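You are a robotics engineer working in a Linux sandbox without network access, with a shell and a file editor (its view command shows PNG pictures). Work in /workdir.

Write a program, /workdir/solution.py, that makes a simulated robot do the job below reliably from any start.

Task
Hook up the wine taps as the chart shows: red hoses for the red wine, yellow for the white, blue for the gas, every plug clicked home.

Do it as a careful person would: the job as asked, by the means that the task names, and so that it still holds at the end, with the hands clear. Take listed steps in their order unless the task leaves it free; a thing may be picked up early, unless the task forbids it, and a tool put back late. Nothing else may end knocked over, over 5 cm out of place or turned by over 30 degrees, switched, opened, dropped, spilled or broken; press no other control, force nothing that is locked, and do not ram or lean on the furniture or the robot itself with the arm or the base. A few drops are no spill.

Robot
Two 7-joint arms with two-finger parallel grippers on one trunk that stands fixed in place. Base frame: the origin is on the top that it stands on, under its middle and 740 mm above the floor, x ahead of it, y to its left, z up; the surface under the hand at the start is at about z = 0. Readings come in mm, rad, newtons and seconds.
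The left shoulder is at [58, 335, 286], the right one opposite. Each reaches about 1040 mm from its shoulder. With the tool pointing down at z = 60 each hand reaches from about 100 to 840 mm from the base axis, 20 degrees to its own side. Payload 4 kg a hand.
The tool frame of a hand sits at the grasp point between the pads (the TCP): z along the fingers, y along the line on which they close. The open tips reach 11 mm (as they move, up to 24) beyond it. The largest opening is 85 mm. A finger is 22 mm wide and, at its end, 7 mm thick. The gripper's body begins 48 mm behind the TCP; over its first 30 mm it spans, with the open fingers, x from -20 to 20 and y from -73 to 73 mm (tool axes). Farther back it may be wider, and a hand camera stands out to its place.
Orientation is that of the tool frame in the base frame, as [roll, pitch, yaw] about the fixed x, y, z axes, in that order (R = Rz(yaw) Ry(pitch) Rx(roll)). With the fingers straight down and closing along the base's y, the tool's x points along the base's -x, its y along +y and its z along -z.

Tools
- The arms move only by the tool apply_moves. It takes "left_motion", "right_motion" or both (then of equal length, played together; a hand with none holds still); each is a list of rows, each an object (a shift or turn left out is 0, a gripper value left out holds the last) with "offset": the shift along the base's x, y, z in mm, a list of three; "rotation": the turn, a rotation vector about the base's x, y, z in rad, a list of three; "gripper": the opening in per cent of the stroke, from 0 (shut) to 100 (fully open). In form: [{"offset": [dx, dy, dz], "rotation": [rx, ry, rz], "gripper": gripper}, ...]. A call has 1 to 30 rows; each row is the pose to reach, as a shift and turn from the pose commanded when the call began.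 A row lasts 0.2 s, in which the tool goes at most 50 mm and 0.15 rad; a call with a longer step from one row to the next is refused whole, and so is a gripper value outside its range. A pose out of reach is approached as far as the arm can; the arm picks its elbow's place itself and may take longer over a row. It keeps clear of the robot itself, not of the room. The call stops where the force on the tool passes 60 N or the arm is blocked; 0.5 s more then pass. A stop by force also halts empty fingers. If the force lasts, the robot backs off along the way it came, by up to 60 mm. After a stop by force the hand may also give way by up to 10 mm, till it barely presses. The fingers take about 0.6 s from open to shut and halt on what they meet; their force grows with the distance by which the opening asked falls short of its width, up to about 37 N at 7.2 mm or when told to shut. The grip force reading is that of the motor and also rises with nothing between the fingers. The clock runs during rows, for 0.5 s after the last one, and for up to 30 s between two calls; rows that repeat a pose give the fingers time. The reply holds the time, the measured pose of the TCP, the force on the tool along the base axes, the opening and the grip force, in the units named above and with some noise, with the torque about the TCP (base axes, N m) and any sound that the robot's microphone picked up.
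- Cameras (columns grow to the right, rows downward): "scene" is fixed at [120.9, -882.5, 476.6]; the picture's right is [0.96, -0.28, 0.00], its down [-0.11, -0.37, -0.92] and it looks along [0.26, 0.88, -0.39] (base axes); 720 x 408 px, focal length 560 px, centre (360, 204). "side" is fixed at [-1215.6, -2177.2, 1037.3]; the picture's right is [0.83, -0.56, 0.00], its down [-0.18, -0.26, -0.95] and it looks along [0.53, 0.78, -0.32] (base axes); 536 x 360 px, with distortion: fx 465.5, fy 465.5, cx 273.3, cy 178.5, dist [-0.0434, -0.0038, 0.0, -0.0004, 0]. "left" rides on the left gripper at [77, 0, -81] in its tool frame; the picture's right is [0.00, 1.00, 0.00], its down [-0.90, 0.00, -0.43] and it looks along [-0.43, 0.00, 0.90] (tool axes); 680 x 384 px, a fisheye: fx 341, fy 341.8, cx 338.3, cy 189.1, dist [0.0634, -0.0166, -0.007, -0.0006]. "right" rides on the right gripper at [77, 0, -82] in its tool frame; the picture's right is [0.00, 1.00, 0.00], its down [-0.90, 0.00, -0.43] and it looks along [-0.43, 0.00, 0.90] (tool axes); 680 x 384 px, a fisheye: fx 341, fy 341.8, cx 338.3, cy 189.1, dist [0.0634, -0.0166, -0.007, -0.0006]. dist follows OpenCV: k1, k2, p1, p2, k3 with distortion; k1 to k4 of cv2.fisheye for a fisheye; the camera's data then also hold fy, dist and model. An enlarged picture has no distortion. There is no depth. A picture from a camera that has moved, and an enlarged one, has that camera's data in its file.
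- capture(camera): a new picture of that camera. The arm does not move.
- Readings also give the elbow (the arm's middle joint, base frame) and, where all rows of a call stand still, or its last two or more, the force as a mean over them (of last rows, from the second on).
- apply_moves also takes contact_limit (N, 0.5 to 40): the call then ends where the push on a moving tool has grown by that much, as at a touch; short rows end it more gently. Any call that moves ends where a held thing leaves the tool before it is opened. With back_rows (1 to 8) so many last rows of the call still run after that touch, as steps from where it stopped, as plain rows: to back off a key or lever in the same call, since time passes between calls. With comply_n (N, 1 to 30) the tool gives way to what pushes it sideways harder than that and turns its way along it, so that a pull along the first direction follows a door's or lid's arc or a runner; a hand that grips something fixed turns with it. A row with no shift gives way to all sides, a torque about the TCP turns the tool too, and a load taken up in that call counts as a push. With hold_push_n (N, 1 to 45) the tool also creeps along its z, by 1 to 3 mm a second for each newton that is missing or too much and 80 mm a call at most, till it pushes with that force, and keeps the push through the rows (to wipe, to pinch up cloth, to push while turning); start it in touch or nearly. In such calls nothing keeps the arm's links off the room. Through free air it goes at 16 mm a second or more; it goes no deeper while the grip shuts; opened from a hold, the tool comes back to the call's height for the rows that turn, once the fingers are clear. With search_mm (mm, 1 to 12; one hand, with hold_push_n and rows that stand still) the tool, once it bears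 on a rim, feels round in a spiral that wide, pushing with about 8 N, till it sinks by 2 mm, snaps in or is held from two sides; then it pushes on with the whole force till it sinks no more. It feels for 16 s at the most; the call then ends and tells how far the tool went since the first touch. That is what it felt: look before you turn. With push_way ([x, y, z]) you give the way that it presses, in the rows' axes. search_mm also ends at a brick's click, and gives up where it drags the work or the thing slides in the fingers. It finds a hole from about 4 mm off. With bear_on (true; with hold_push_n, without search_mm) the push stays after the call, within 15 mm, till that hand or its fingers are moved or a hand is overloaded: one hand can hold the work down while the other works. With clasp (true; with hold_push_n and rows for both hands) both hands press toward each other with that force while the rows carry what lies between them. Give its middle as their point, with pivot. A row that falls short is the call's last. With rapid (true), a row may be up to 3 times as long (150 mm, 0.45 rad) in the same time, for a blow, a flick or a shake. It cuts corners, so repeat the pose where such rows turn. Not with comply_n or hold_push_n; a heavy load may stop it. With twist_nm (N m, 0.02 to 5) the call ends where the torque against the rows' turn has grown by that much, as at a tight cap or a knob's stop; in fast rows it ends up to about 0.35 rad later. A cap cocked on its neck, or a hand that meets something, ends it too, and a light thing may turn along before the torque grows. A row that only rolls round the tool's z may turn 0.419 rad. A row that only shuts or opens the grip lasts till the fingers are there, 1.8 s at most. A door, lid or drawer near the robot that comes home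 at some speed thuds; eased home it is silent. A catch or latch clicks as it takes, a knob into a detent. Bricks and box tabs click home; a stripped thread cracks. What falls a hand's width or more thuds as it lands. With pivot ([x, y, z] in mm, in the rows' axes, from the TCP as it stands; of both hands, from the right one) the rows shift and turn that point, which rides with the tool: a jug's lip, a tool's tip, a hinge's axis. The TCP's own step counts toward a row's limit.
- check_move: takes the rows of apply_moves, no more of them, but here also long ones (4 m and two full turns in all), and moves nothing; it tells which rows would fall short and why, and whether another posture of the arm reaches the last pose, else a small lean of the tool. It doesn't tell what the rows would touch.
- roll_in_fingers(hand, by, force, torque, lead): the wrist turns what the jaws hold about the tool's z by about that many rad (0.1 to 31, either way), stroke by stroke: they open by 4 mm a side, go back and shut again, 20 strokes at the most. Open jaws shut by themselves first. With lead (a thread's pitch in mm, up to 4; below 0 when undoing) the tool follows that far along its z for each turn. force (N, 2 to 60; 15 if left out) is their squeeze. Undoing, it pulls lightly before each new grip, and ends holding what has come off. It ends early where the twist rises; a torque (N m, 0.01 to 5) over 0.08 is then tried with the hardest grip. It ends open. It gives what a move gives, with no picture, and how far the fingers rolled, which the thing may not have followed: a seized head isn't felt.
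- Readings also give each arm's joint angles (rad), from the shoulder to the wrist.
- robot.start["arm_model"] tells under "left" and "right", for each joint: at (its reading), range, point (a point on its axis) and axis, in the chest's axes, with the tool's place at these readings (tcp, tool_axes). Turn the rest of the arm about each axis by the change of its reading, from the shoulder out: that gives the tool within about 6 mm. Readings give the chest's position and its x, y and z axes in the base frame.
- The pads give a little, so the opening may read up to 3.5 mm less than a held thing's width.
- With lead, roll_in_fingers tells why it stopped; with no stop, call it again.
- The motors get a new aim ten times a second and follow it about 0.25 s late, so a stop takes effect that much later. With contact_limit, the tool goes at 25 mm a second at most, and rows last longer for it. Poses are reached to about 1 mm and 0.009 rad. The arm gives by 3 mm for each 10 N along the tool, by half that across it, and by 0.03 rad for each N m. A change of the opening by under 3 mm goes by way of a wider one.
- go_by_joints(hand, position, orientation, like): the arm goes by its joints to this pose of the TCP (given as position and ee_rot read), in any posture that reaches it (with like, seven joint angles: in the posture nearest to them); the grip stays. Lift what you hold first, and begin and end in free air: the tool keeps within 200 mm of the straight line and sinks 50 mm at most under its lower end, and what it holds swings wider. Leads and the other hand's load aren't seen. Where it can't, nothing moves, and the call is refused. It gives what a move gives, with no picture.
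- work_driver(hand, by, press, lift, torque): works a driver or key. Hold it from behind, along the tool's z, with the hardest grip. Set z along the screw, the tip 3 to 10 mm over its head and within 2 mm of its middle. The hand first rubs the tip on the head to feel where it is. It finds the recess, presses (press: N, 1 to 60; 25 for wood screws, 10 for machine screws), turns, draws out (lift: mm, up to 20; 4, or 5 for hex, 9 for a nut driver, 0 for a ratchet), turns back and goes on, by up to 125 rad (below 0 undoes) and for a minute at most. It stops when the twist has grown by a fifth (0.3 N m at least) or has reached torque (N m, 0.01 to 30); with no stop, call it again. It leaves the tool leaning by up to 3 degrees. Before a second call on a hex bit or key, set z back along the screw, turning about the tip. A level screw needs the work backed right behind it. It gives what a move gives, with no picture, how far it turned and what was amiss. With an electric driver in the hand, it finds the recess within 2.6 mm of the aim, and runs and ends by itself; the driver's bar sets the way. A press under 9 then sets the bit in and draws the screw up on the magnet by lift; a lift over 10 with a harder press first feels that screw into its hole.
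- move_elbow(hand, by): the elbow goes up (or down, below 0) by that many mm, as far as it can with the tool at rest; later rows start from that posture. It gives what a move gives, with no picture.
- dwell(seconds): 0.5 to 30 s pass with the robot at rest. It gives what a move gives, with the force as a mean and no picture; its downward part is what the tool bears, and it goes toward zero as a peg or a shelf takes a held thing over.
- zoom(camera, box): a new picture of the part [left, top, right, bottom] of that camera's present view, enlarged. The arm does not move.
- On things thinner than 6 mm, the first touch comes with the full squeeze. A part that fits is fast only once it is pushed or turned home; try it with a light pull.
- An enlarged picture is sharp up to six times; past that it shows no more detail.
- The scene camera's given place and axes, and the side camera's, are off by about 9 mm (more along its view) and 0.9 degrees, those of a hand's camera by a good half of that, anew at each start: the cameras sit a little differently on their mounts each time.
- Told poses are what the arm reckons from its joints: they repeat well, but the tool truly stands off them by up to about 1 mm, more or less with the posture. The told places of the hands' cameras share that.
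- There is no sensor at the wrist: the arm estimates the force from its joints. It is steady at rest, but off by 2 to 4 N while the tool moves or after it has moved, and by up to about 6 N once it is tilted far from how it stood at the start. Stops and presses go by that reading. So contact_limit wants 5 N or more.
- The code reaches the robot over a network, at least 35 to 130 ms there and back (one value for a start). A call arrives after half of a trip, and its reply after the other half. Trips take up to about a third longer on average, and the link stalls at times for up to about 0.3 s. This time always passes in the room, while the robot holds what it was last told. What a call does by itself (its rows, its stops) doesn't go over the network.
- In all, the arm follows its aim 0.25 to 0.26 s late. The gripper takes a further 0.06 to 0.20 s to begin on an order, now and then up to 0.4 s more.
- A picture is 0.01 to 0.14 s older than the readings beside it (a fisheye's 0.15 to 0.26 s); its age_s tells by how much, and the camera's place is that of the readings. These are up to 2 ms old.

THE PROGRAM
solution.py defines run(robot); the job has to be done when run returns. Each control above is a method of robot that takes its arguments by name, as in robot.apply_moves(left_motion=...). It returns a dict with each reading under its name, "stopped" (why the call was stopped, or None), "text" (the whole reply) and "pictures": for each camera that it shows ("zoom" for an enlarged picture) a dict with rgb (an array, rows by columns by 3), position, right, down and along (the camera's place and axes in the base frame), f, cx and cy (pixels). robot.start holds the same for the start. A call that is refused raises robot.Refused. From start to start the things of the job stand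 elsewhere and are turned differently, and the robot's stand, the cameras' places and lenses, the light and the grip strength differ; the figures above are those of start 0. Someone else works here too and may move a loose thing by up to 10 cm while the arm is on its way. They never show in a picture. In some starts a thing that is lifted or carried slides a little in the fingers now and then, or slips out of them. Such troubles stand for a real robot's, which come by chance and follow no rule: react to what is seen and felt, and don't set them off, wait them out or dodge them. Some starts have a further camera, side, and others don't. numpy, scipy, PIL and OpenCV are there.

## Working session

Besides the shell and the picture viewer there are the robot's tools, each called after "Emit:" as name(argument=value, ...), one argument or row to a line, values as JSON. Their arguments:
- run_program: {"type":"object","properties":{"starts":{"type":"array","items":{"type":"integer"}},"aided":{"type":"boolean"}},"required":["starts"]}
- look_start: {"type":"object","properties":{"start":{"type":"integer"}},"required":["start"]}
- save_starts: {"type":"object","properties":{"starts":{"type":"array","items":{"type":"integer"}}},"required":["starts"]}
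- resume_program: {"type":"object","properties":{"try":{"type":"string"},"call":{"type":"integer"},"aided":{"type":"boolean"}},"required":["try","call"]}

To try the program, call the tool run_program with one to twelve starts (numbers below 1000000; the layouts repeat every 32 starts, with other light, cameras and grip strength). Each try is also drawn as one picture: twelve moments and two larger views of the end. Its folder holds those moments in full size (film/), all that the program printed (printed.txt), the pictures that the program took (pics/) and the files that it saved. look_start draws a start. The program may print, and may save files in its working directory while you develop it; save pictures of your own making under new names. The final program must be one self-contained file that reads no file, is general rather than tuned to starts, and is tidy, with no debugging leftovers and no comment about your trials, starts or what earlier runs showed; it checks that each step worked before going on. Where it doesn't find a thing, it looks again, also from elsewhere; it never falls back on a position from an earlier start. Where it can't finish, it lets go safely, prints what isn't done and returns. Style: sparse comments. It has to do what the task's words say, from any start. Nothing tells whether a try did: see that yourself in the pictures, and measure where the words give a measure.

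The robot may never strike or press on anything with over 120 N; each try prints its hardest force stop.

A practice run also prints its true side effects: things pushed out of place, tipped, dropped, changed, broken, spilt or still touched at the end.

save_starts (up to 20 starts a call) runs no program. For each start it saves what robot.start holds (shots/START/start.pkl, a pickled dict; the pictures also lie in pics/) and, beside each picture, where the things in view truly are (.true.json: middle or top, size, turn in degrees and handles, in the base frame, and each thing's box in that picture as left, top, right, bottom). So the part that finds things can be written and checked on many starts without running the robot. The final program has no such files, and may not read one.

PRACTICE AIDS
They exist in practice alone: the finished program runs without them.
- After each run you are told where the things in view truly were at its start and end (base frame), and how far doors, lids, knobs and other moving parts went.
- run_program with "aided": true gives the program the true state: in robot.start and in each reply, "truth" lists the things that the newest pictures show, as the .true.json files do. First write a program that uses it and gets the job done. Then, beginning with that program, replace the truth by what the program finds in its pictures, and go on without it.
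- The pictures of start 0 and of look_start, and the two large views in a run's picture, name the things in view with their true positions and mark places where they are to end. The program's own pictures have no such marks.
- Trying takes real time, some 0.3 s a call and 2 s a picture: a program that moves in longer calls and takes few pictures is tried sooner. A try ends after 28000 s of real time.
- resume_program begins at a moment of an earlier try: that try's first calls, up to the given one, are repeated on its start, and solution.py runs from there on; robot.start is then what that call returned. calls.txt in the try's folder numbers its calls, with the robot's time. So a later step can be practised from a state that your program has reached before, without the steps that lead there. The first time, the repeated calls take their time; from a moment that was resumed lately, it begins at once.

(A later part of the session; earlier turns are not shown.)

```bash
cd /workdir && ls && cat mk.sh && wc -l src/*.py && cat src/a_head.py src/b_geom.py src/c_arms.py
```

```text
__pycache__
cam.py
exp1.py
exp2.py
exp3.py
exp4.py
kin.py
lib0.py
mk.sh
off.py
pics
rings.py
runs
shots
solution.py
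src
start0
tmp
#!/bin/bash
cd /workdir; cat src/[a-w]_*.py $1 src/harness.py > solution.py; python3 -m py_compile solution.py && wc -l solution.py
   67 src/a_head.py
   88 src/b_geom.py
  115 src/c_arms.py
   72 src/d_view.py
  100 src/e_sockets.py
  201 src/f_plugs.py
  239 src/g_plan.py
  350 src/h_job.py
   52 src/harness.py
   40 src/x_survey.py
 1324 total
"""Hook up the wine taps: read the chart, then pick up each plug and click it into its socket."""
import itertools
from dataclasses import dataclass, replace

import cv2
import numpy as np
from scipy import ndimage
from scipy.optimize import least_squares
from scipy.spatial.transform import Rotation as Rot

# Lengths are in mm, headings and tilts in degrees.
COLOURS = ('red', 'yellow', 'blue')
SIDE = {'left': 1, 'right': -1}
UP = np.array([0.0, 0.0, 1.0])

SOCKET_Z, RING_R = 45.0, 13.5
BODY_R, BODY_HALF, CHAMFER = 8.4, 13.0, 0.7
NOSE, TAIL, SEATED = 26.5, 23.5, 13.5  # from the middle of a plug's body to its tip, its hose, its ring
SOCKETS = {'red': 4, 'yellow': 4, 'blue': 2}
HOPELESS = 45.0  # cost of a traced line that is no hose
HOSE_LENGTH = {'red': 370.0, 'yellow': 370.0, 'blue': 410.0}

UPPER_ARM, FOREARM, WRIST = 420.8, 314.3, 309.5
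FINGER_HALF, FINGER_REACH, STROKE = 11.0, 23.5, 85.0
BODY_OPENING, HOSE_OPENING = 23.0, 17.0


class Setback(Exception):
    """A step did not work out; the caller looks again and tries anew."""


@dataclass(eq=False)
class Socket:
    colour: str
    centre: np.ndarray
    yaw: float = 0.0
    on_box: bool = False
    partner: 'Socket' = None
    filled: bool = False

    @property
    def axis(self):
        return heading(self.yaw)

    def plug(self, out=0.0):
        """The plug as it sits in this socket, or so far out of it."""
        return Plug(self.colour, self.centre - (SEATED + out) * self.axis, self.yaw, socket=self)


@dataclass(eq=False)
class Plug:
    colour: str
    centre: np.ndarray
    yaw: float
    pitch: float = 0.0
    socket: Socket = None
    mate: 'Plug' = None
    hose: np.ndarray = None

    @property
    def axis(self):
        return heading(self.yaw, self.pitch)

    def at(self, along, across=0.0):
        return (self.centre + np.multiply.outer(along, self.axis)
                + np.multiply.outer(across, heading(self.yaw + 90)))


# ---------------------------------------------------------------- geometry and reach

def heading(yaw, pitch=0.0):
    a, b = np.radians([yaw, pitch])
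    return np.array([np.cos(a) * np.cos(b), np.sin(a) * np.cos(b), np.sin(b)])


def wrapped(degrees):
    return (degrees + 180) % 360 - 180


def turn(axis, degrees):
    c, s = np.cos(np.radians(degrees)), np.sin(np.radians(degrees))
    i, j = (axis + 1) % 3, (axis + 2) % 3
    R = np.eye(3)
    R[i, i], R[i, j], R[j, i], R[j, j] = c, -s, s, c
    return R


def tool(yaw=0.0, tilt=0.0, roll=0.0):
    """Fingers down, then swung forward by tilt and rolled about the heading."""
    return turn(2, yaw) @ turn(0, roll) @ turn(1, 180 - tilt)


def pose(x, y, z, yaw=0.0, tilt=0.0, roll=0.0):
    return np.array([x, y, z], float), tool(yaw, tilt, roll)


def shifted(where, by):
    return where[0] + by, where[1]


def route(poses, step, swing=6.5):
    """The poses after the first, filled in with short straight steps."""
    out = []
    for (p0, R0), (p1, R1) in zip(poses, poses[1:]):
        w = cv2.Rodrigues(R1 @ R0.T)[0].ravel()
        n = int(np.ceil(max(np.linalg.norm(p1 - p0) / step, np.degrees(np.linalg.norm(w)) / swing, 1)))
        out += [(p0 + (p1 - p0) * k / n, cv2.Rodrigues(w * k / n)[0] @ R0) for k in range(1, n + 1)]
    return out


def wrist(hand, where):
    return where[0] - WRIST * where[1][:, 2] - [60.0, 330.0 * SIDE[hand], 285.7]


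def within_reach(hand, where):
    return 250 < np.linalg.norm(wrist(hand, where)) < 728


def posture(hand, where, swivel=0.0):
    """Joint angles for a tool pose, with the elbow swivelled from straight up."""
    side, R, w = SIDE[hand], where[1], wrist(hand, where)
    bend = np.arccos(np.clip((w @ w - UPPER_ARM**2 - FOREARM**2) / (2 * UPPER_ARM * FOREARM), -1, 1))
    rise = np.arctan2(FOREARM * np.sin(bend), UPPER_ARM + FOREARM * np.cos(bend))
    azimuth, dip = np.degrees([np.arctan2(w[1], w[0]), np.arctan2(np.hypot(w[0], w[1]), w[2])])
    upper = turn(2, azimuth) @ turn(1, dip) @ turn(2, swivel) @ turn(1, -np.degrees(rise))
    lean = 1.0 if upper[2, 0] <= 0 else -1.0
    q1 = np.arctan2(lean * upper[1, 2], lean * upper[0, 2])
    q2 = lean * np.arccos(np.clip(upper[2, 2], -1, 1))
    q3 = np.arctan2(lean * upper[2, 1], -lean * upper[2, 0])
    M = (upper @ turn(1, np.degrees(bend))).T @ R
    q5, q6, q7 = np.arctan2(M[1, 2], M[0, 2]), np.arccos(np.clip(M[2, 2], -1, 1)), np.arctan2(-M[2, 1], M[2, 0])
    return np.array([-side * q1, q2, side * q3, bend, side * q5, q6, side * q7])


def strain(hand, poses, swivel=0.0):
    """How near a path comes to the joints' limits: 0 is easy, infinite is out of reach."""
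    q = np.array([posture(hand, w, swivel) for w in poses[:1] + route(poses, 60, 12)])
    margin = min((2.47 - q[:, 3].max()) * 1.5, q[:, 3].min() - 0.3, q[:, 5].min() - 0.17,
                 1.98 - q[:, 5].max(), 2.9 - np.abs(q[:, [4, 6]]).max(), 0.95 - np.abs(q[:, 2]).max())
    if margin <= 0 or (len(q) > 1 and np.abs(np.diff(q[:, 6])).max() > 2):
        return np.inf
    return max(0.0, 1 - margin / 0.35) ** 2


def hand_outline(opening):
    """Points on the outside of a hand, its camera and its wrist, in the tool frame."""
    blocks = [((-FINGER_HALF, FINGER_HALF), opening / 2 + 7, (FINGER_REACH, FINGER_REACH)),
              ((-FINGER_HALF, FINGER_HALF), opening / 2 + 13, (17, -14)),
              ((-15, 15), opening / 2 + 34, (-18, -30)), ((-20, 20), 72, (-55, -80)),
              ((-54, -30), 16, (-80, -124)), ((65, 98), 20, (-78, -118)), ((40, 80), 55, (-125, -180))]
    points = [(x, y, z) for xs, half, zs in blocks for x in xs for y in (-half, 0, half) for z in zs]
    points += [(r * np.cos(a), r * np.sin(a), z) for r, z in ((38, -97), (38, -170), (45, -240), (55, -320))
               for a in np.arange(8) * np.pi / 4]
    return np.array(points, float)


# ---------------------------------------------------------------- arms

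class Arms:
    """Moves to absolute poses and takes pictures with the hands' cameras."""

    def __init__(self, robot):
        self.robot = robot
        self.readings = dict(robot.start)
        self.aim = {hand: self.pose(hand) for hand in SIDE}
        self.mount = {hand: np.zeros(6) for hand in SIDE}
        self.heard = []
        self.still = False

    def call(self, name, **arguments):
        try:
            reply = getattr(self.robot, name)(**arguments)
        except self.robot.Refused as refusal:
            raise Setback(f'{name} was refused: {refusal}') from None
        if name != 'check_move':
            self.readings.update(reply)
            self.heard += [line for line in reply['text'].splitlines() if line.startswith('heard')]
        return reply

    def pose(self, hand):
        return (np.array(self.readings[hand + '_position'], float),
                Rot.from_euler('xyz', self.readings[hand + '_ee_rot']).as_matrix())

    def width(self, hand):
        return self.readings[hand + '_grip_width']

    def is_upright(self, hand):
        joints = np.array(self.readings[hand + '_joint angles'])
        return np.abs(joints - posture(hand, self.pose(hand)))[3:].max() < 0.6

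    def rows(self, hand, poses):
        p0, R0 = self.aim[hand]
        return [{'offset': (p - p0).tolist(), 'rotation': Rot.from_matrix(R @ R0.T).as_rotvec().tolist()}
                for p, R in poses]

    def play(self, hand, rows, **options):
        self.still = False
        return self.call('apply_moves', **{hand + '_motion': rows}, **options)

    def try_move(self, hand, *poses, step=40.0, opening=None, **options):
        """Go through the poses; returns why the hand did not get there, or None."""
        path = route([self.aim[hand], *poses], step)
        for k in range(0, len(path), 24):
            part = path[k:k + 24]
            rows = self.rows(hand, part)
            if opening is not None:
                rows[0]['gripper'] = min(100.0, 100 * opening / STROKE)
            stopped = self.play(hand, rows, **options)['stopped']
            if stopped or np.linalg.norm(self.pose(hand)[0] - part[-1][0]) > 8:
                self.aim[hand] = self.pose(hand)
                return stopped or 'the arm fell short'
            self.aim[hand] = part[-1]
        return None

    def move(self, hand, *poses, **options):
        stopped = self.try_move(hand, *poses, **options)
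        if stopped:
            raise Setback(stopped)

    def settle(self, hand, where, within=0.6):
        """Go to a pose and trim away what the readings say is left over."""
        self.move(hand, where, step=15)
        for _ in range(3):
            error = where[0] - self.pose(hand)[0]
            if np.linalg.norm(error) < within:
                break
            self.move(hand, shifted(self.aim[hand], 0.8 * error))

    def can_follow(self, hand, poses):
        reply = self.call('check_move', **{hand + '_motion': self.rows(hand, poses)})
        return 'fall short' not in reply['text']

    def swing_to(self, hand, where, swivel=0.0):
        self.still = False
        reply = self.call('go_by_joints', hand=hand, position=where[0].tolist(),
                          orientation=Rot.from_matrix(where[1]).as_euler('xyz').tolist(),
                          like=posture(hand, where, swivel).tolist())
        arrived = not reply['stopped'] and np.linalg.norm(self.pose(hand)[0] - where[0]) < 8
        self.aim[hand] = where if arrived else self.pose(hand)
        if not arrived:
            raise Setback(reply['stopped'] or 'the arm fell short')

    def grip(self, hand, opening):
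        self.play(hand, [{'gripper': min(100.0, 100 * opening / STROKE)}])
        return self.width(hand)

    def look(self, hand, at=None, span=None):
        """A picture of the hand's camera, or an enlargement span mm wide around a point."""
        if not self.still:
            self.call('dwell', seconds=0.5)
            self.still = True
        if at is None:
            return View(self.call('capture', camera=hand)['pictures'][hand], self.mount[hand])
        view = self.view_from(hand, self.pose(hand))
        size = np.array(view.rgb.shape[1::-1])
        half = np.clip(view.f[0] * span / np.linalg.norm(at - view.p) / 2, 55, size[1] / 2)
        middle = np.clip(view.project(at), half, size - half)
        box = [int(round(v)) for v in (*(middle - half), *(middle + half))]
        return View(self.call('zoom', camera=hand, box=box)['pictures']['zoom'], self.mount[hand])

    def view_from(self, hand, where):
        """The hand's camera as it would stand at a tool pose; only its geometry holds."""
        start = self.robot.start
        picture = dict(start['pictures'][hand])
        R = where[1] @ Rot.from_euler('xyz', start[hand + '_ee_rot']).as_matrix().T
        picture['position'] = where[0] + R @ (np.array(picture['position']) - start[hand + '_position'])
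        for axis in ('right', 'down', 'along'):
            picture[axis] = R @ np.array(picture[axis])
        return View(picture, self.mount[hand])
```

```bash
cd /workdir && cat src/h_job.py
```

```text
# ---------------------------------------------------------------- the job

class Job:
    def __init__(self, robot):
        self.arms = Arms(robot)
        self.bench = Bench([Socket('', np.array([370.0, 0, SOCKET_Z]))])
        self.sockets = []
        self.active = None
        self.calibrated = set()
        self.misses = []
        self.in_doubt = False

    def clear_away(self):
        for hand in SIDE:
            p, R = self.arms.pose(hand)
            self.arms.try_move(hand, (np.array([290, p[1], 430.0]), R))
        for hand in SIDE:
            self.arms.swing_to(hand, park_pose(hand))

    def rise(self):
        """Lift the empty hand out from among the hoses; if one catches, go back and change the opening."""
        arms, hand = self.arms, self.active
        start = arms.aim[hand]
        if start[0][2] < 100:
            above = np.array([start[0][0] - 5, start[0][1], max(start[0][2] + 30, 85)]), start[1]
            for opening in (50, 10, 70):
                if not arms.try_move(hand, above, step=10, contact_limit=8):
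                    break
                dbg('CAUGHT')
                arms.try_move(hand, shifted(start, 4 * UP), step=10, contact_limit=12)
                arms.grip(hand, opening)
        if start[0][2] < 250:
            above = shifted(arms.aim[hand], [-15, 0, 30])
            arms.try_move(hand, above, self.bench.perch(hand, above))

    def park(self):
        if self.active:
            self.rise()
            self.arms.swing_to(self.active, park_pose(self.active))
            self.active = None

    def use(self, hand):
        if hand != self.active:
            self.park()
            self.active = hand
        if hand not in self.calibrated:
            self.calibrate()
        self.rise()

    def go(self, where):
        """Take the empty hand to a pose high above the table."""
        self.rise()
        if self.arms.width(self.active) < STROKE - 3:
            self.arms.grip(self.active, STROKE)
        if strain(self.active, [self.arms.aim[self.active], where]) < 1 and self.arms.is_upright(self.active):
            if not self.arms.try_move(self.active, where, step=50):
                return
        self.arms.swing_to(self.active, where)

    def calibrate(self):
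        """Sight the sockets from many sides, which gives their places and the camera's true mount."""
        arms, hand, side = self.arms, self.active, SIDE[self.active]
        sightings = []
        stations = [(200, 300, 10), (0, 300, 10), (-200, 300, 10), (330, 300, 5), (-180, 260, 20), (100, 260, 20)]
        for k, (y, z, tilt) in enumerate(stations):
            self.go(pose(255, y * side, z, 0, tilt))
            sightings += sight_rings(arms.look(hand))
            sockets = adjust(sightings)[1] if sightings else []
            if len(sockets) >= (5 if self.sockets else sum(SOCKETS.values())) and k > 0:
                break
        if not sockets:
            raise Setback('no socket was found')
        x = np.median([s.centre[0] for s in sockets])
        self.go(pose(x - 110, -20 * side, 280, 0, 10))
        for back, y, z, yaw, tilt in ((105, -20, 175, 0, 25), (100, -10, 140, -25, 20), (100, -50, 140, 25, 20),
                                      (70, -20, 140, 0, 0), (115, -40, 125, 0, 40)):
            arms.move(hand, pose(x - back, y * side, z, yaw * side, tilt))
            sightings += sight_rings(arms.look(hand))
        mount, sockets, error = adjust(sightings)
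        dbg('calibrated', hand, mount, round(error, 2), ' '.join(f'{k.colour[0]}{k.centre[:2]}' for k in sockets))
        if error > 0.6:
            raise Setback('the sightings of the sockets do not agree')
        arms.mount[hand] = mount
        if not self.sockets:
            if any(sum(s.colour == colour for s in sockets) != count for colour, count in SOCKETS.items()):
                raise Setback('not all sockets were found')
            self.sockets, self.bench = sockets, Bench(sockets)
            for socket in sockets[:2]:
                socket.on_box = True
        self.calibrated.add(hand)

    def consult_chart(self):
        middle = np.median([s.centre for s in self.sockets], axis=0)
        for aside, z in ((20, 380), (-20, 400), (50, 350), (0, 430)):
            self.go(pose(self.bench.face - 110, middle[1] + aside, z, 0, 35))
            view = self.arms.look(self.active, middle + [220, 20, 135], 460)
            pairs = read_chart(view, [s.colour for s in self.sockets])
            if pairs:
                for i, j in pairs:
                    self.sockets[i].partner, self.sockets[j].partner = self.sockets[j], self.sockets[i]
                return
        raise Setback('the chart could not be read')

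    def stations(self, aside=0):
        hand = self.active
        ys = SIDE[hand] * (np.array([250, 25, -200]) + aside)
        ys = ys if abs(ys[0] - self.arms.aim[hand][0][1]) < abs(ys[-1] - self.arms.aim[hand][0][1]) else ys[::-1]
        return [(y, 10.0 * SIDE[hand] * (y * SIDE[hand] > 200)) for y in ys]

    def overview(self, afresh):
        """Find the loose plugs and their hoses; afresh counts the tries that came to nothing."""
        bench, tops, seen = self.bench, [], []
        for y, yaw in self.stations(25 * (afresh % 3)):
            self.go(pose(bench.face - 110 - 40 * (afresh % 2), y, 285, yaw, -13))
            view = self.arms.look(self.active)
            tops.append(Top(view, (240, view.p[1]), np.array([230, 480])))
            seated = [(s.colour, tops[-1].flat(s.plug().centre)) for s in self.sockets if s.filled]
            seen += [(score - abs(plug.centre[1] - view.p[1]) / 1000, plug)
                     for colour in COLOURS for score, plug in tops[-1].plugs(colour)
                     if not bench.solid(np.linspace(plug.centre, view.p, 80), -4).any()
                     and not any(c == colour and np.linalg.norm(place - plug.centre[:2]) < 13 for c, place in seated)]
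        bench.loose, bench.clutter = [], carve(tops, bench.face)
        for colour in COLOURS:
            sockets = [s for s in self.sockets if s.colour == colour and not (s.filled and s.partner.filled)]
            ends = [s.plug() for s in sockets if s.filled]
            for _, plug in sorted(seen, key=lambda item: -item[0]):
                if (plug.colour == colour and len(ends) < len(sockets)
                        and all(np.linalg.norm(plug.centre - end.centre) > 15 for end in ends)):
                    ends.append(plug)
                    bench.loose.append(plug)
            ways = pair_up(tops, ends, len(ends) == len(sockets))
            if ends: dbg(colour, ' '.join(f'{p.centre[:2].round()}{p.yaw:.0f}' for p in ends), ' '.join(f"{ends.index(a)}-{ends.index(b)}:{v[0]:.0f},{5*len(v[1])}{'*' if a.mate is b else ''}" for (a,b),v in ways.items() if ends.index(a)<ends.index(b)))

    def inspect(self):
        """Look at every socket: which are empty, where the boxes stand, and which plugs stick out."""
        arms, stations, proud = self.arms, self.stations(), []
        arms.heard.clear()
        for y, yaw in stations:
            self.go(pose(self.bench.face - 130, y, 270, yaw, 5))
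            for socket in self.sockets:
                if y != min((other for other, _ in stations), key=lambda other: abs(other - socket.centre[1])):
                    continue
                view = arms.look(self.active, socket.plug().centre, 80)
                plug, share = fit_level([view], socket.plug())
                out = (socket.plug().centre - plug.centre) @ socket.axis
                dbg('inspect', self.sockets.index(socket), round(out, 1), round(share, 2), round(fit_ring(view, socket)[1], 2))
                if socket.filled and share > 0.3 and abs(plug.centre[1] - socket.centre[1]) < 5:
                    proud += [plug] * bool(out > 4)
                elif self.refind(socket, view):
                    socket.filled = False
        return proud

    def refind(self, socket, view):
        """Whether the socket shows empty; a box may have been moved, and is then placed anew."""
        if socket.on_box:
            view = self.arms.look(self.active)
        reach = 130 if socket.on_box else 8
        steps = np.arange(-reach, reach, 1.5)
        for spot in spot_rings(view, socket.centre[0] + steps, socket.centre[1] + steps):
            ring, share = fit_ring(view, spot)
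            nearest = min((s for s in self.sockets if s.colour == ring.colour),
                          key=lambda s: np.linalg.norm(s.centre - ring.centre) + 1e3 * (s is not socket and s.on_box))
            if ring.colour == socket.colour and share > 0.6 and (
                    nearest is socket or np.linalg.norm(nearest.centre - ring.centre) > 25):
                if socket.on_box:
                    socket.centre = ring.centre
                return True
        return False

    def missed(self, plug):
        return sum(colour == plug.colour and np.linalg.norm(centre - plug.centre) < 20
                   for colour, centre in self.misses)

    def next_step(self):
        """Connect the handiest plug, or else free one that cannot be picked up where it lies."""
        bench, steps = self.bench, []
        for plug, socket in bench.choices():
            crowded, missed = crowding(bench.obstacles(plug), plug.centre, plug.yaw, BODY_OPENING), self.missed(plug)
            cost = (bench.hindrance(plug, socket) + 60 * missed - 10 * socket.on_box - 300 * socket.partner.filled
                    + np.linalg.norm(plug.centre - socket.centre) / 20)
            steps.append((cost + (crowded if crowded <= 24 else 200 + crowded / 4) + 130 * (missed % 3 == 2),
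                          self.connect, plug, socket))
            steps.append((cost + 120, self.shift, plug, socket))
            dbg('choice', plug.colour[0], plug.centre[:2].round(), self.sockets.index(socket), round(cost), crowded)
        for _, action, plug, socket in sorted(steps, key=lambda step: step[0]):
            if action == self.connect:
                ways = bench.ways_to_connect(plug, socket, self.active, 4)
                if ways:
                    return self.attempt(plug, action, socket, ways)
            else:
                shifts = list(itertools.islice(bench.shifts(plug, socket, self.active), 1 + 3 * self.missed(plug)))
                if shifts:
                    return self.attempt(plug, action, *shifts[-1])
        raise Setback('no plug that could go in next was found')

    def attempt(self, plug, action, *arguments):
        try:
            action(plug, *arguments)
        finally:
            self.misses.append((plug.colour, plug.centre))

    def line_up(self, ways):
        for way in ways:
            self.use(way.hand)
            self.arms.swing_to(way.hand, way.path[0], way.swivel)
            dbg('way', way.hand, way.tilt, way.roll, way.swivel, round(way.cost, 2))
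            if self.arms.can_follow(way.hand, way.path[1:]):
                return way
        raise Setback('no arm reaches')

    def look_closely(self, plug, way, opening):
        views = []
        for where in way.path[1:3]:
            self.arms.move(way.hand, where, opening=opening)
            views.append(self.arms.look(way.hand, plug.centre, 100))
        found, share = fit_plug(views, plug)
        if found: dbg('fit', plug.centre, round(plug.yaw), '->', found.centre, round(found.yaw, 1), round(found.pitch, 1), round(share, 2))
        if share < 0.35 or np.linalg.norm((found.centre - plug.centre)[:2]) > 25:
            raise Setback('the plug is not where it was')
        return found

    def take(self, hand, grasp, opening, widths):
        arms = self.arms
        arms.settle(hand, shifted(grasp, 22 * UP))
        arms.try_move(hand, grasp, step=5, contact_limit=9)
        short = arms.pose(hand)[0][2] - grasp[0][2]
        dbg('down', round(short, 1))
        if short > 4:
            raise Setback('the fingers came down on something')
        if not widths[0] < arms.grip(hand, 0) < widths[1]:
            dbg('width', arms.width(hand))
            arms.grip(hand, opening)
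            raise Setback('the fingers did not close on the right thing')
        dbg('width', arms.width(hand))

    def carry(self, hand, *poses):
        stopped = self.arms.try_move(hand, *poses, step=25, contact_limit=10)
        if self.arms.width(hand) < 3:
            raise Setback('the plug slipped out of the fingers')
        if stopped:
            raise Setback(stopped)

    def shift(self, plug, spot, ways):
        dbg('SHIFT', plug.colour, plug.centre, spot, ways[0].path[-1][0] - ways[0].path[3][0])
        way = self.line_up(ways)
        arms, hand, grasp = self.arms, way.hand, way.path[3]
        opening = BODY_OPENING if spot is None else HOSE_OPENING
        if spot is None:
            grasp = grasp_pose(self.look_closely(plug, way, opening), way.tilt)
        else:
            arms.move(hand, *way.path[1:3], opening=opening)
            view = arms.look(hand, np.append(spot, 4), 100)
            grasp = shifted(grasp, hose_offset(view, plug.colour, spot, grasp[1][:, 1]))
        self.take(hand, grasp, opening, (15, 18.6) if spot is None else (3, 11.5))
        try:
            arms.try_move(hand, *way.path[4:], step=10, contact_limit=7)
        finally:
            arms.grip(hand, opening + 6)

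    def connect(self, plug, socket, ways):
        dbg('CONNECT', plug.colour, plug.centre, self.sockets.index(socket))
        way = self.line_up(ways)
        arms, hand = self.arms, way.hand
        plug = self.look_closely(plug, way, BODY_OPENING)
        grasp = grasp_pose(plug, way.tilt)
        self.take(hand, grasp, BODY_OPENING, (15, 18.6))
        hold = Hold(arms.pose(hand), plug)
        hold.offset[1] = 0.0
        try:
            arms.look(hand, plug.centre, 60)
            self.carry(hand, *self.bench.lift(grasp))
            self.insert(hand, hold, socket, way.roll)
        except Setback:
            if arms.width(hand) > 3:
                arms.try_move(hand, *self.bench.lift(grasp)[::-1], shifted(grasp, 4 * UP), step=25, contact_limit=10)
            raise
        finally:
            arms.grip(hand, BODY_OPENING + 6)

    def insert(self, hand, hold, socket, roll):
        arms = self.arms
        self.carry(hand, self.bench.lookout(hold, socket, roll))
        if socket.on_box:
            ring, share = fit_ring(arms.look(hand, socket.centre, 70), socket, free_yaw=True)
            dbg('ring', ring.centre - socket.centre, round(ring.yaw, 1), round(share, 2))
            if share < 0.45:
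                self.in_doubt = True
                raise Setback('the box is not where it was')
            socket.centre, socket.yaw = ring.centre, ring.yaw
        self.carry(hand, hold.pose(socket.plug(30), roll))
        for raised in (0, 3, -3):
            arms.look(hand, socket.plug(30).centre, 60)
            arms.settle(hand, shifted(hold.pose(socket.plug(16), roll), raised * UP))
            if self.push_home(hand, hold, socket):
                return
            arms.move(hand, shifted(arms.aim[hand], -18 * socket.axis), hold.pose(socket.plug(30), roll), step=8)
        self.in_doubt = True
        raise Setback('the plug did not click home')

    def push_home(self, hand, hold, socket):
        arms = self.arms
        reply = arms.play(hand, [{}] * 5, hold_push_n=20, search_mm=6, push_way=socket.axis.tolist())
        arms.aim[hand] = p, R = arms.pose(hand)
        dbg('pushed', p + R @ hold.offset - socket.plug().centre, 'snap' in reply['text'])
        socket.filled = any(line.startswith('heard') and 'snap' in line for line in reply['text'].splitlines())
        if socket.filled and socket.on_box:
            socket.centre = np.append((p + R @ hold.offset + (SEATED - 1) * socket.axis)[:2], SOCKET_Z)
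        return socket.filled

    def work(self):
        self.clear_away()
        self.use('right')
        self.consult_chart()
        setbacks = 0
        for _ in range(50):
            try:
                finished = all(s.filled for s in self.sockets)
                if finished or self.in_doubt or any('pop' in sound for sound in self.arms.heard):
                    self.in_doubt = False
                    proud = self.inspect()
                    dbg('proud', len(proud))
                    if all(s.filled for s in self.sockets):
                        break
                self.overview(setbacks)
                self.next_step()
                setbacks = 0
            except Setback as setback:
                dbg('SETBACK', setback)
                setbacks += 1
                if setbacks > 8:
                    break
        self.park()


def hose_offset(view, colour, spot, across):
    steps = np.arange(-14, 14, 0.25)
    points = np.append(spot, 4.0) + np.multiply.outer(steps, across)
    labels, count = ndimage.label(painted(view.sample(points[None]), colour)[0])
    middles = [steps[labels == k].mean() for k in range(1, count + 1) if 14 < (labels == k).sum() < 40]
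    if not middles:
        raise Setback('the hose is not where it was')
    return min(middles, key=abs) * across


def run(robot):
    job = Job(robot)
    job.work()
    empty = [k for k, s in enumerate(job.sockets) if not s.filled]
    print('Not done' if empty else 'Done', empty)
```

```bash
cd /workdir && cat src/g_plan.py src/harness.py
```

```text
# ---------------------------------------------------------------- planning

def frame(plug, roll=0.0):
    return turn(2, plug.yaw) @ turn(1, -plug.pitch) @ turn(0, roll)


def tip_depth(tilt):
    return FINGER_HALF * abs(np.sin(np.radians(tilt))) + FINGER_REACH * np.cos(np.radians(tilt))


def grasp_pose(plug, tilt):
    """Pads on the plug's body, short of its front end and just clear of the table."""
    ahead = FINGER_HALF * np.cos(np.radians(tilt)) + FINGER_REACH * np.sin(np.radians(tilt))
    offset = [BODY_HALF - 3 - ahead, 0, tip_depth(tilt) + 1.5 - BODY_R]
    return plug.centre + frame(plug) @ offset, frame(plug) @ turn(1, 180 - tilt)


def pinch_pose(point, yaw, tilt):
    back = FINGER_REACH * np.sin(np.radians(tilt)) * heading(yaw)
    return np.append(point[:2], tip_depth(tilt) + 0.7) - back, tool(yaw, tilt)


def park_pose(hand):
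    p, R = pose(380, 330 * SIDE[hand], 650, 0, 45)
    return p, R @ turn(2, -50 * SIDE[hand])


class Hold:
    """How a plug sits in the hand."""

    def __init__(self, where, plug):
        self.offset = where[1].T @ (plug.centre - where[0])
        self.axes = where[1].T @ frame(plug)

    def pose(self, plug, roll=0.0):
        R = frame(plug, roll) @ self.axes.T
        return plug.centre - R @ self.offset, R


@dataclass
class Way:
    hand: str
    tilt: float
    roll: float
    swivel: float
    path: list
    cost: float


class Bench:
    """The sockets, what stands behind them and what lies before them."""

    def __init__(self, sockets):
        self.sockets = sockets
        self.face = np.median([s.centre[0] for s in sockets])
        self.loose = []
        self.clutter = {}

    def solid(self, points, margin=0.0):
        x, y, z = np.asarray(points).T
        inside = (x > self.face + 45 - margin) & (z < 430)
        for socket in self.sockets:
            half, height = (52, 222) if socket.on_box else (34, 92)
            inside |= ((x > socket.centre[0] - margin) & (abs(y - socket.centre[1]) < half + 2 * margin)
                       & (z < height + 2 * margin))
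        return inside

    def is_clear(self, poses):
        points = np.concatenate([p + hand_outline(BODY_OPENING) @ R.T for p, R in poses])
        low = points[points[:, 2] < SOCKET_Z + BODY_R + 3]
        for socket in self.sockets:
            if socket.filled and (abs(low[:, :2] - socket.centre[:2]) < [55, 14]).all(1).any():
                return False
        return not self.solid(points, 2.0).any()

    def perch(self, hand, where):
        x, y, _ = where[0]
        y = SIDE[hand] * max(SIDE[hand] * y, -170)
        return np.array([np.clip(x, 220, self.face - 110), y, 300.0]), where[1]

    def approach(self, hand, grasp):
        perch, low = self.perch(hand, grasp), shifted(grasp, 55 * UP)
        toward = perch[0] - low[0]
        return [perch, shifted(low, 90 * toward / np.linalg.norm(toward)), low, grasp]

    def lift(self, grasp):
        back = min(0.0, self.face - 75 - grasp[0][0])
        return [shifted(grasp, [back / 5, 0, 25]), shifted(grasp, [back, 0, 62])]

    def lookout(self, hold, socket, roll):
        """Where the carry ends; at a box, where neither plug nor hose hides the socket."""
        aside = 25 * np.sign(socket.centre[1] - socket.partner.centre[1])
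        return shifted(hold.pose(socket.plug(30), roll), [0, aside, 75] if socket.on_box else 25 * UP)

    def easiest(self, path_for, options, active, count=1):
        """The least strained ways among options of (cost, tilt, roll); path_for gives their poses."""
        options = [(cost + abs(swivel) / 60 + 0.25 * (hand != active), hand, tilt, roll, swivel)
                   for cost, tilt, roll in options for hand in SIDE for swivel in (0, 20, -20)]
        ways, paths = [], {}
        for cost, hand, tilt, roll, swivel in sorted(options):
            if len(ways) == count and cost > ways[-1].cost:
                break
            if (hand, tilt, roll) not in paths:
                path = path_for(hand, tilt, roll)
                reached = all(within_reach(hand, where) for where in path)
                paths[hand, tilt, roll] = path if reached and self.is_clear(route(path[1:], 40, 20)) else None
            if paths[hand, tilt, roll]:
                cost += strain(hand, paths[hand, tilt, roll], swivel)
                if cost < np.inf:
                    ways.append(Way(hand, tilt, roll, swivel, paths[hand, tilt, roll], cost))
                    ways = sorted(ways, key=lambda way: way.cost)[:count]
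        return ways

    def ways_to_connect(self, plug, socket, active, count=1):
        def path_for(hand, tilt, roll):
            grasp = grasp_pose(plug, tilt)
            hold = Hold(grasp, plug)
            return [*self.approach(hand, grasp), *self.lift(grasp), self.lookout(hold, socket, roll),
                    hold.pose(socket.plug(30), roll), hold.pose(socket.plug(), roll)]

        best_tilt = 27 if socket.on_box else 17
        options = [(abs(tilt - best_tilt) / 40 + abs(roll) / 40, tilt, roll)
                   for tilt in range(0, 36, 5) for roll in (0, 15, -15, 30, -30)]
        return self.easiest(path_for, options, active, count)

    def obstacles(self, plug, hose=4):
        """The points of all that lies round a plug, less itself and so many points of its hose."""
        own = self.clutter[plug.colour]
        own = own[distances(own, plug.at(np.arange(-9.0, 10, 3))) > 12.5]
        own = own[distances(own, hose_line(plug)[:hose]) > 7.5]
        metal = patch([-23, -21, -19, -17, -15, 15, 17, 19, 21, 23, 25], (-2, 0, 2)).T
        points = np.concatenate([own, *(self.clutter[colour] for colour in COLOURS if colour != plug.colour),
                                 *(other.at(*metal) for other in self.loose if other is not plug)])
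        return points[distances(points, plug.centre[None]) < 260]

    def choices(self):
        """The plugs that may go in now, each with its socket."""
        for colour in COLOURS:
            plugs = [p for p in self.loose if p.colour == colour]
            empty = [s for s in self.sockets if s.colour == colour and not s.filled]
            if any(s.partner.filled for s in empty):
                yield from ((p, p.mate.socket.partner) for p in plugs if p.mate and p.mate.socket)
                continue
            lefts = [s for s in empty if s.centre[1] > s.partner.centre[1]]
            for plug in plugs if lefts else []:
                middle = (plug.centre[1] + (plug.mate or plug).centre[1]) / 2
                left = lefts[0 if middle >= np.mean([p.centre[1] for p in plugs]) else -1]
                nearer = abs(plug.centre[1] - left.centre[1]) < abs(plug.centre[1] - left.partner.centre[1])
                yield plug, left if (is_left_end(plug) if plug.mate else nearer) else left.partner

    def hindrance(self, plug, socket):
        """How much a new hose would cover other plugs, and its free end fall under hoses that are in."""
        if socket.partner.filled:
            return 0.0
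        start, span = socket.centre[1], socket.partner.centre[1] - socket.centre[1]
        t = np.linspace(0, np.pi, 40)
        arch = np.column_stack([self.face - 15 - 140 * np.sin(t) ** 0.7, start + span * (1 - np.cos(t)) / 2])
        covered = sum(distances(p.centre[None], arch)[0] < 38 for p in self.loose if p not in (plug, plug.mate))
        filled = [s for s in self.sockets if s.filled]
        later = [s for s in self.sockets if not (s.filled or s.partner.filled or socket in (s, s.partner))]
        then = filled + [socket, socket.partner]
        return (15 * covered + 60 * landing_risk(socket, filled)
                + 30 * sum(min(landing_risk(s, then), landing_risk(s.partner, then)) for s in later))

    def shifts(self, plug, socket, active):
        """Ways to take the plug by its body or its hose and lay it where it is easy to pick up."""
        others, line = self.obstacles(plug, 40), hose_line(plug)
        spots = [(crowding(self.obstacles(plug), plug.centre, plug.yaw, BODY_OPENING), 0, plug.centre[:2], plug.yaw)]
        for k in range(1, min(len(line) - 1, 34)):
            dx, dy = line[k - 1] - line[k + 1]
            yaw = np.degrees(np.arctan2(dy, dx))
            spots.append((crowding(others, line[k], yaw, HOSE_OPENING), TAIL + 5 * k, line[k], yaw))
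        for crowded, arc, spot, yaw in sorted(spots, key=lambda spot: spot[0] + spot[1] / 4):
            if crowded > 60:
                continue
            for goal in itertools.islice(self.resting_places(plug, socket, others, arc, spot, yaw, active), 3):
                def path_for(hand, tilt, roll):
                    grasp = pinch_pose(spot, yaw, tilt) if arc else grasp_pose(plug, tilt)
                    laid = Hold(grasp, plug).pose(goal)
                    return [*self.approach(hand, grasp), shifted(grasp, 9 * UP), shifted(laid, 9 * UP),
                            shifted(laid, 2 * UP)]

                options = [(abs(tilt) / 40, tilt, 0) for tilt in range(-20, 31, 10)]
                ways = self.easiest(path_for, options, active, 3)
                if ways:
                    yield spot if arc else None, ways
                if ways or not self.easiest(lambda *way: path_for(*way)[:4], options, active):
                    break

    def resting_places(self, plug, socket, others, arc, spot, yaw, active):
        """Free places that the plug can be drawn to when held at a spot arc mm along its hose."""
        swing = -np.clip(plug.yaw, *np.array([-1, 1]) * max(0.0, 120 - 2 * arc))
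        raised = others[others[:, 2] > 11]
        places = []
        for step in patch(np.arange(-132, 133, 12), np.arange(-132, 133, 12)):
            centre = np.append(spot + step, BODY_R) + turn(2, swing) @ np.append(plug.centre[:2] - spot, 0)
            moved = centre - plug.centre
            if not (190 < centre[0] < self.face - 40 and np.linalg.norm(moved) > 20):
                continue
            if arc and moved @ plug.axis > min(0, 35 - arc) / 2:
                continue
            if plug.mate and plug.mate.socket:
                span = np.linalg.norm(spot + step - plug.mate.at(-TAIL)[:2])
                if span > HOSE_LENGTH[plug.colour] - max(0, arc - TAIL) - 35:
                    continue
            free = crowding(others, centre, plug.yaw + swing, BODY_OPENING + 14)
            places.append((free / 4 + np.hypot(*step) / 2 + np.linalg.norm(centre - socket.centre) / 8, step, centre))
        for _, step, centre in sorted(places, key=lambda place: place[0])[:60]:
            goal = Plug(plug.colour, centre, plug.yaw + swing)
            swept = max(crowding(raised, spot + t * step, yaw + t * swing, 10) for t in np.linspace(0.1, 1, 10))
            if (swept <= 16 and crowding(others, centre, goal.yaw, BODY_OPENING) <= 16
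                    and self.ways_to_connect(goal, socket, active)):
                yield goal


def landing_risk(socket, filled):
    """With one end in, a hose springs open and its other end falls most of the way to its own socket."""
    y = 0.25 * socket.centre[1] + 0.75 * socket.partner.centre[1]
    return sum(np.exp(-((y - other.centre[1]) / 50) ** 2) for other in filled)


def distances(points, line):
    return np.linalg.norm(points[:, None, :2] - line[:, :2], axis=2).min(1)


def hose_line(plug):
    return plug.at(-TAIL - np.arange(0.0, 25, 5))[:, :2] if plug.hose is None else plug.hose


def crowding(points, centre, yaw, opening):
    """How much of other things there is where the fingers come down, which widen toward the hand."""
    along, across = ((points[:, :2] - centre[:2]) @ turn(2, yaw)[:2, :2]).T
    z = points[:, 2]
    half = opening / 2 + np.interp(z, [4, 12, 20, 36, 44], [7, 9, 14, 16, 28])
    under = (-13 - 0.35 * z < along) & (along < 12) & (abs(across) < half)
    on_nose = (12 <= along) & (along < NOSE) & (abs(across) < 5) & (opening >= BODY_OPENING)
    return 4 * (under | on_nose).sum()



# ======== development harness
_run = run
def run(robot):
    import sys, json, time, traceback, pickle
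    out = sys.stdout
    sys.stdout = open('log.txt', 'w', buffering=1)
    np.set_printoptions(precision=1, suppress=True, linewidth=200)
    calls = open('calls_full.txt', 'w', buffering=1)
    class Spy:
        start = robot.start; Refused = robot.Refused; n = 0; clock = 0
        def __getattr__(self, name):
            def f(**kw):
                Spy.n += 1
                try: r = getattr(robot, name)(**kw)
                except robot.Refused as e:
                    print(f'  [{Spy.n}] REFUSED {name} {e}'); raise
                h = kw.get('hand') or kw.get('camera') or ('left' if 'left_motion' in kw else 'right' if 'right_motion' in kw else None)
                Spy.clock = r.get('clock', Spy.clock)
                notes = [l for l in r['text'].split('\n') if not l.startswith(('left_', 'right_', 'chest', 'clock', 'left joints', 'right joints', 'head', 'taken', 'every row')) and 'f, cx and cy' not in l]
                s = f'[{Spy.n}] t={Spy.clock} {name} {h} ' + ' '.join(f'{k}={v}' for k, v in kw.items() if k in ('contact_limit', 'hold_push_n', 'search_mm', 'box'))
                if h and h + '_position' in r:
                    s += f" p={r[h+'_position']} rpy={r[h+'_ee_rot']} F={r[h+'_contact_force']} w={r[h+'_grip_width']} g={r[h+'_grasp_force']} q={r[h+'_joint angles']}"
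                calls.write(s + ' ' + ' | '.join(notes) + '\n')
                if notes: print(f'  [{Spy.n}] t={Spy.clock}', name, ' | '.join(n[:130] for n in notes))
                if r.get('pictures'):
                    pic = list(r['pictures'].values())[0]
                    job = JOB[0] if JOB else None
                    cv2.imwrite(f'p{Spy.n:04d}.png', pic['rgb'][:, :, ::-1])
                    pickle.dump(dict(pic={k: v for k, v in pic.items() if k != 'rgb'}, hand=h, truth=r.get('truth'), tag=sys._getframe(3).f_code.co_name,
                                     mount=job.arms.mount[h].copy(), pose=job.arms.pose(h), width=job.arms.width(h),
                                     sockets=[(s.colour, s.centre, s.yaw, s.filled) for s in job.sockets]), open(f'p{Spy.n:04d}.pkl', 'wb'))
                    Spy.truth = r.get('truth')
                return r
            return f
    JOB = []
    init = Job.__init__
    def spy_init(self, *a): init(self, *a); JOB.append(self)
    Job.__init__ = spy_init
    globals()['SPY'] = Spy
    t0 = time.time(); c0 = time.process_time()
    try:
        _run(Spy())
    except Exception:
        traceback.print_exc(file=sys.stdout); traceback.print_exc(file=out)
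    print('END real', round(time.time() - t0), 'cpu', round(time.process_time() - c0), 'calls', Spy.n, 'clock', Spy.clock)
    sys.stdout = out
    lines = open('log.txt').read().split('\n')
    print('\n'.join(l[:150] for l in lines if l.startswith(('Done', 'Not done', 'END'))))
def dbg(*a):
    print(f'  [{SPY.n}]', *a)
```

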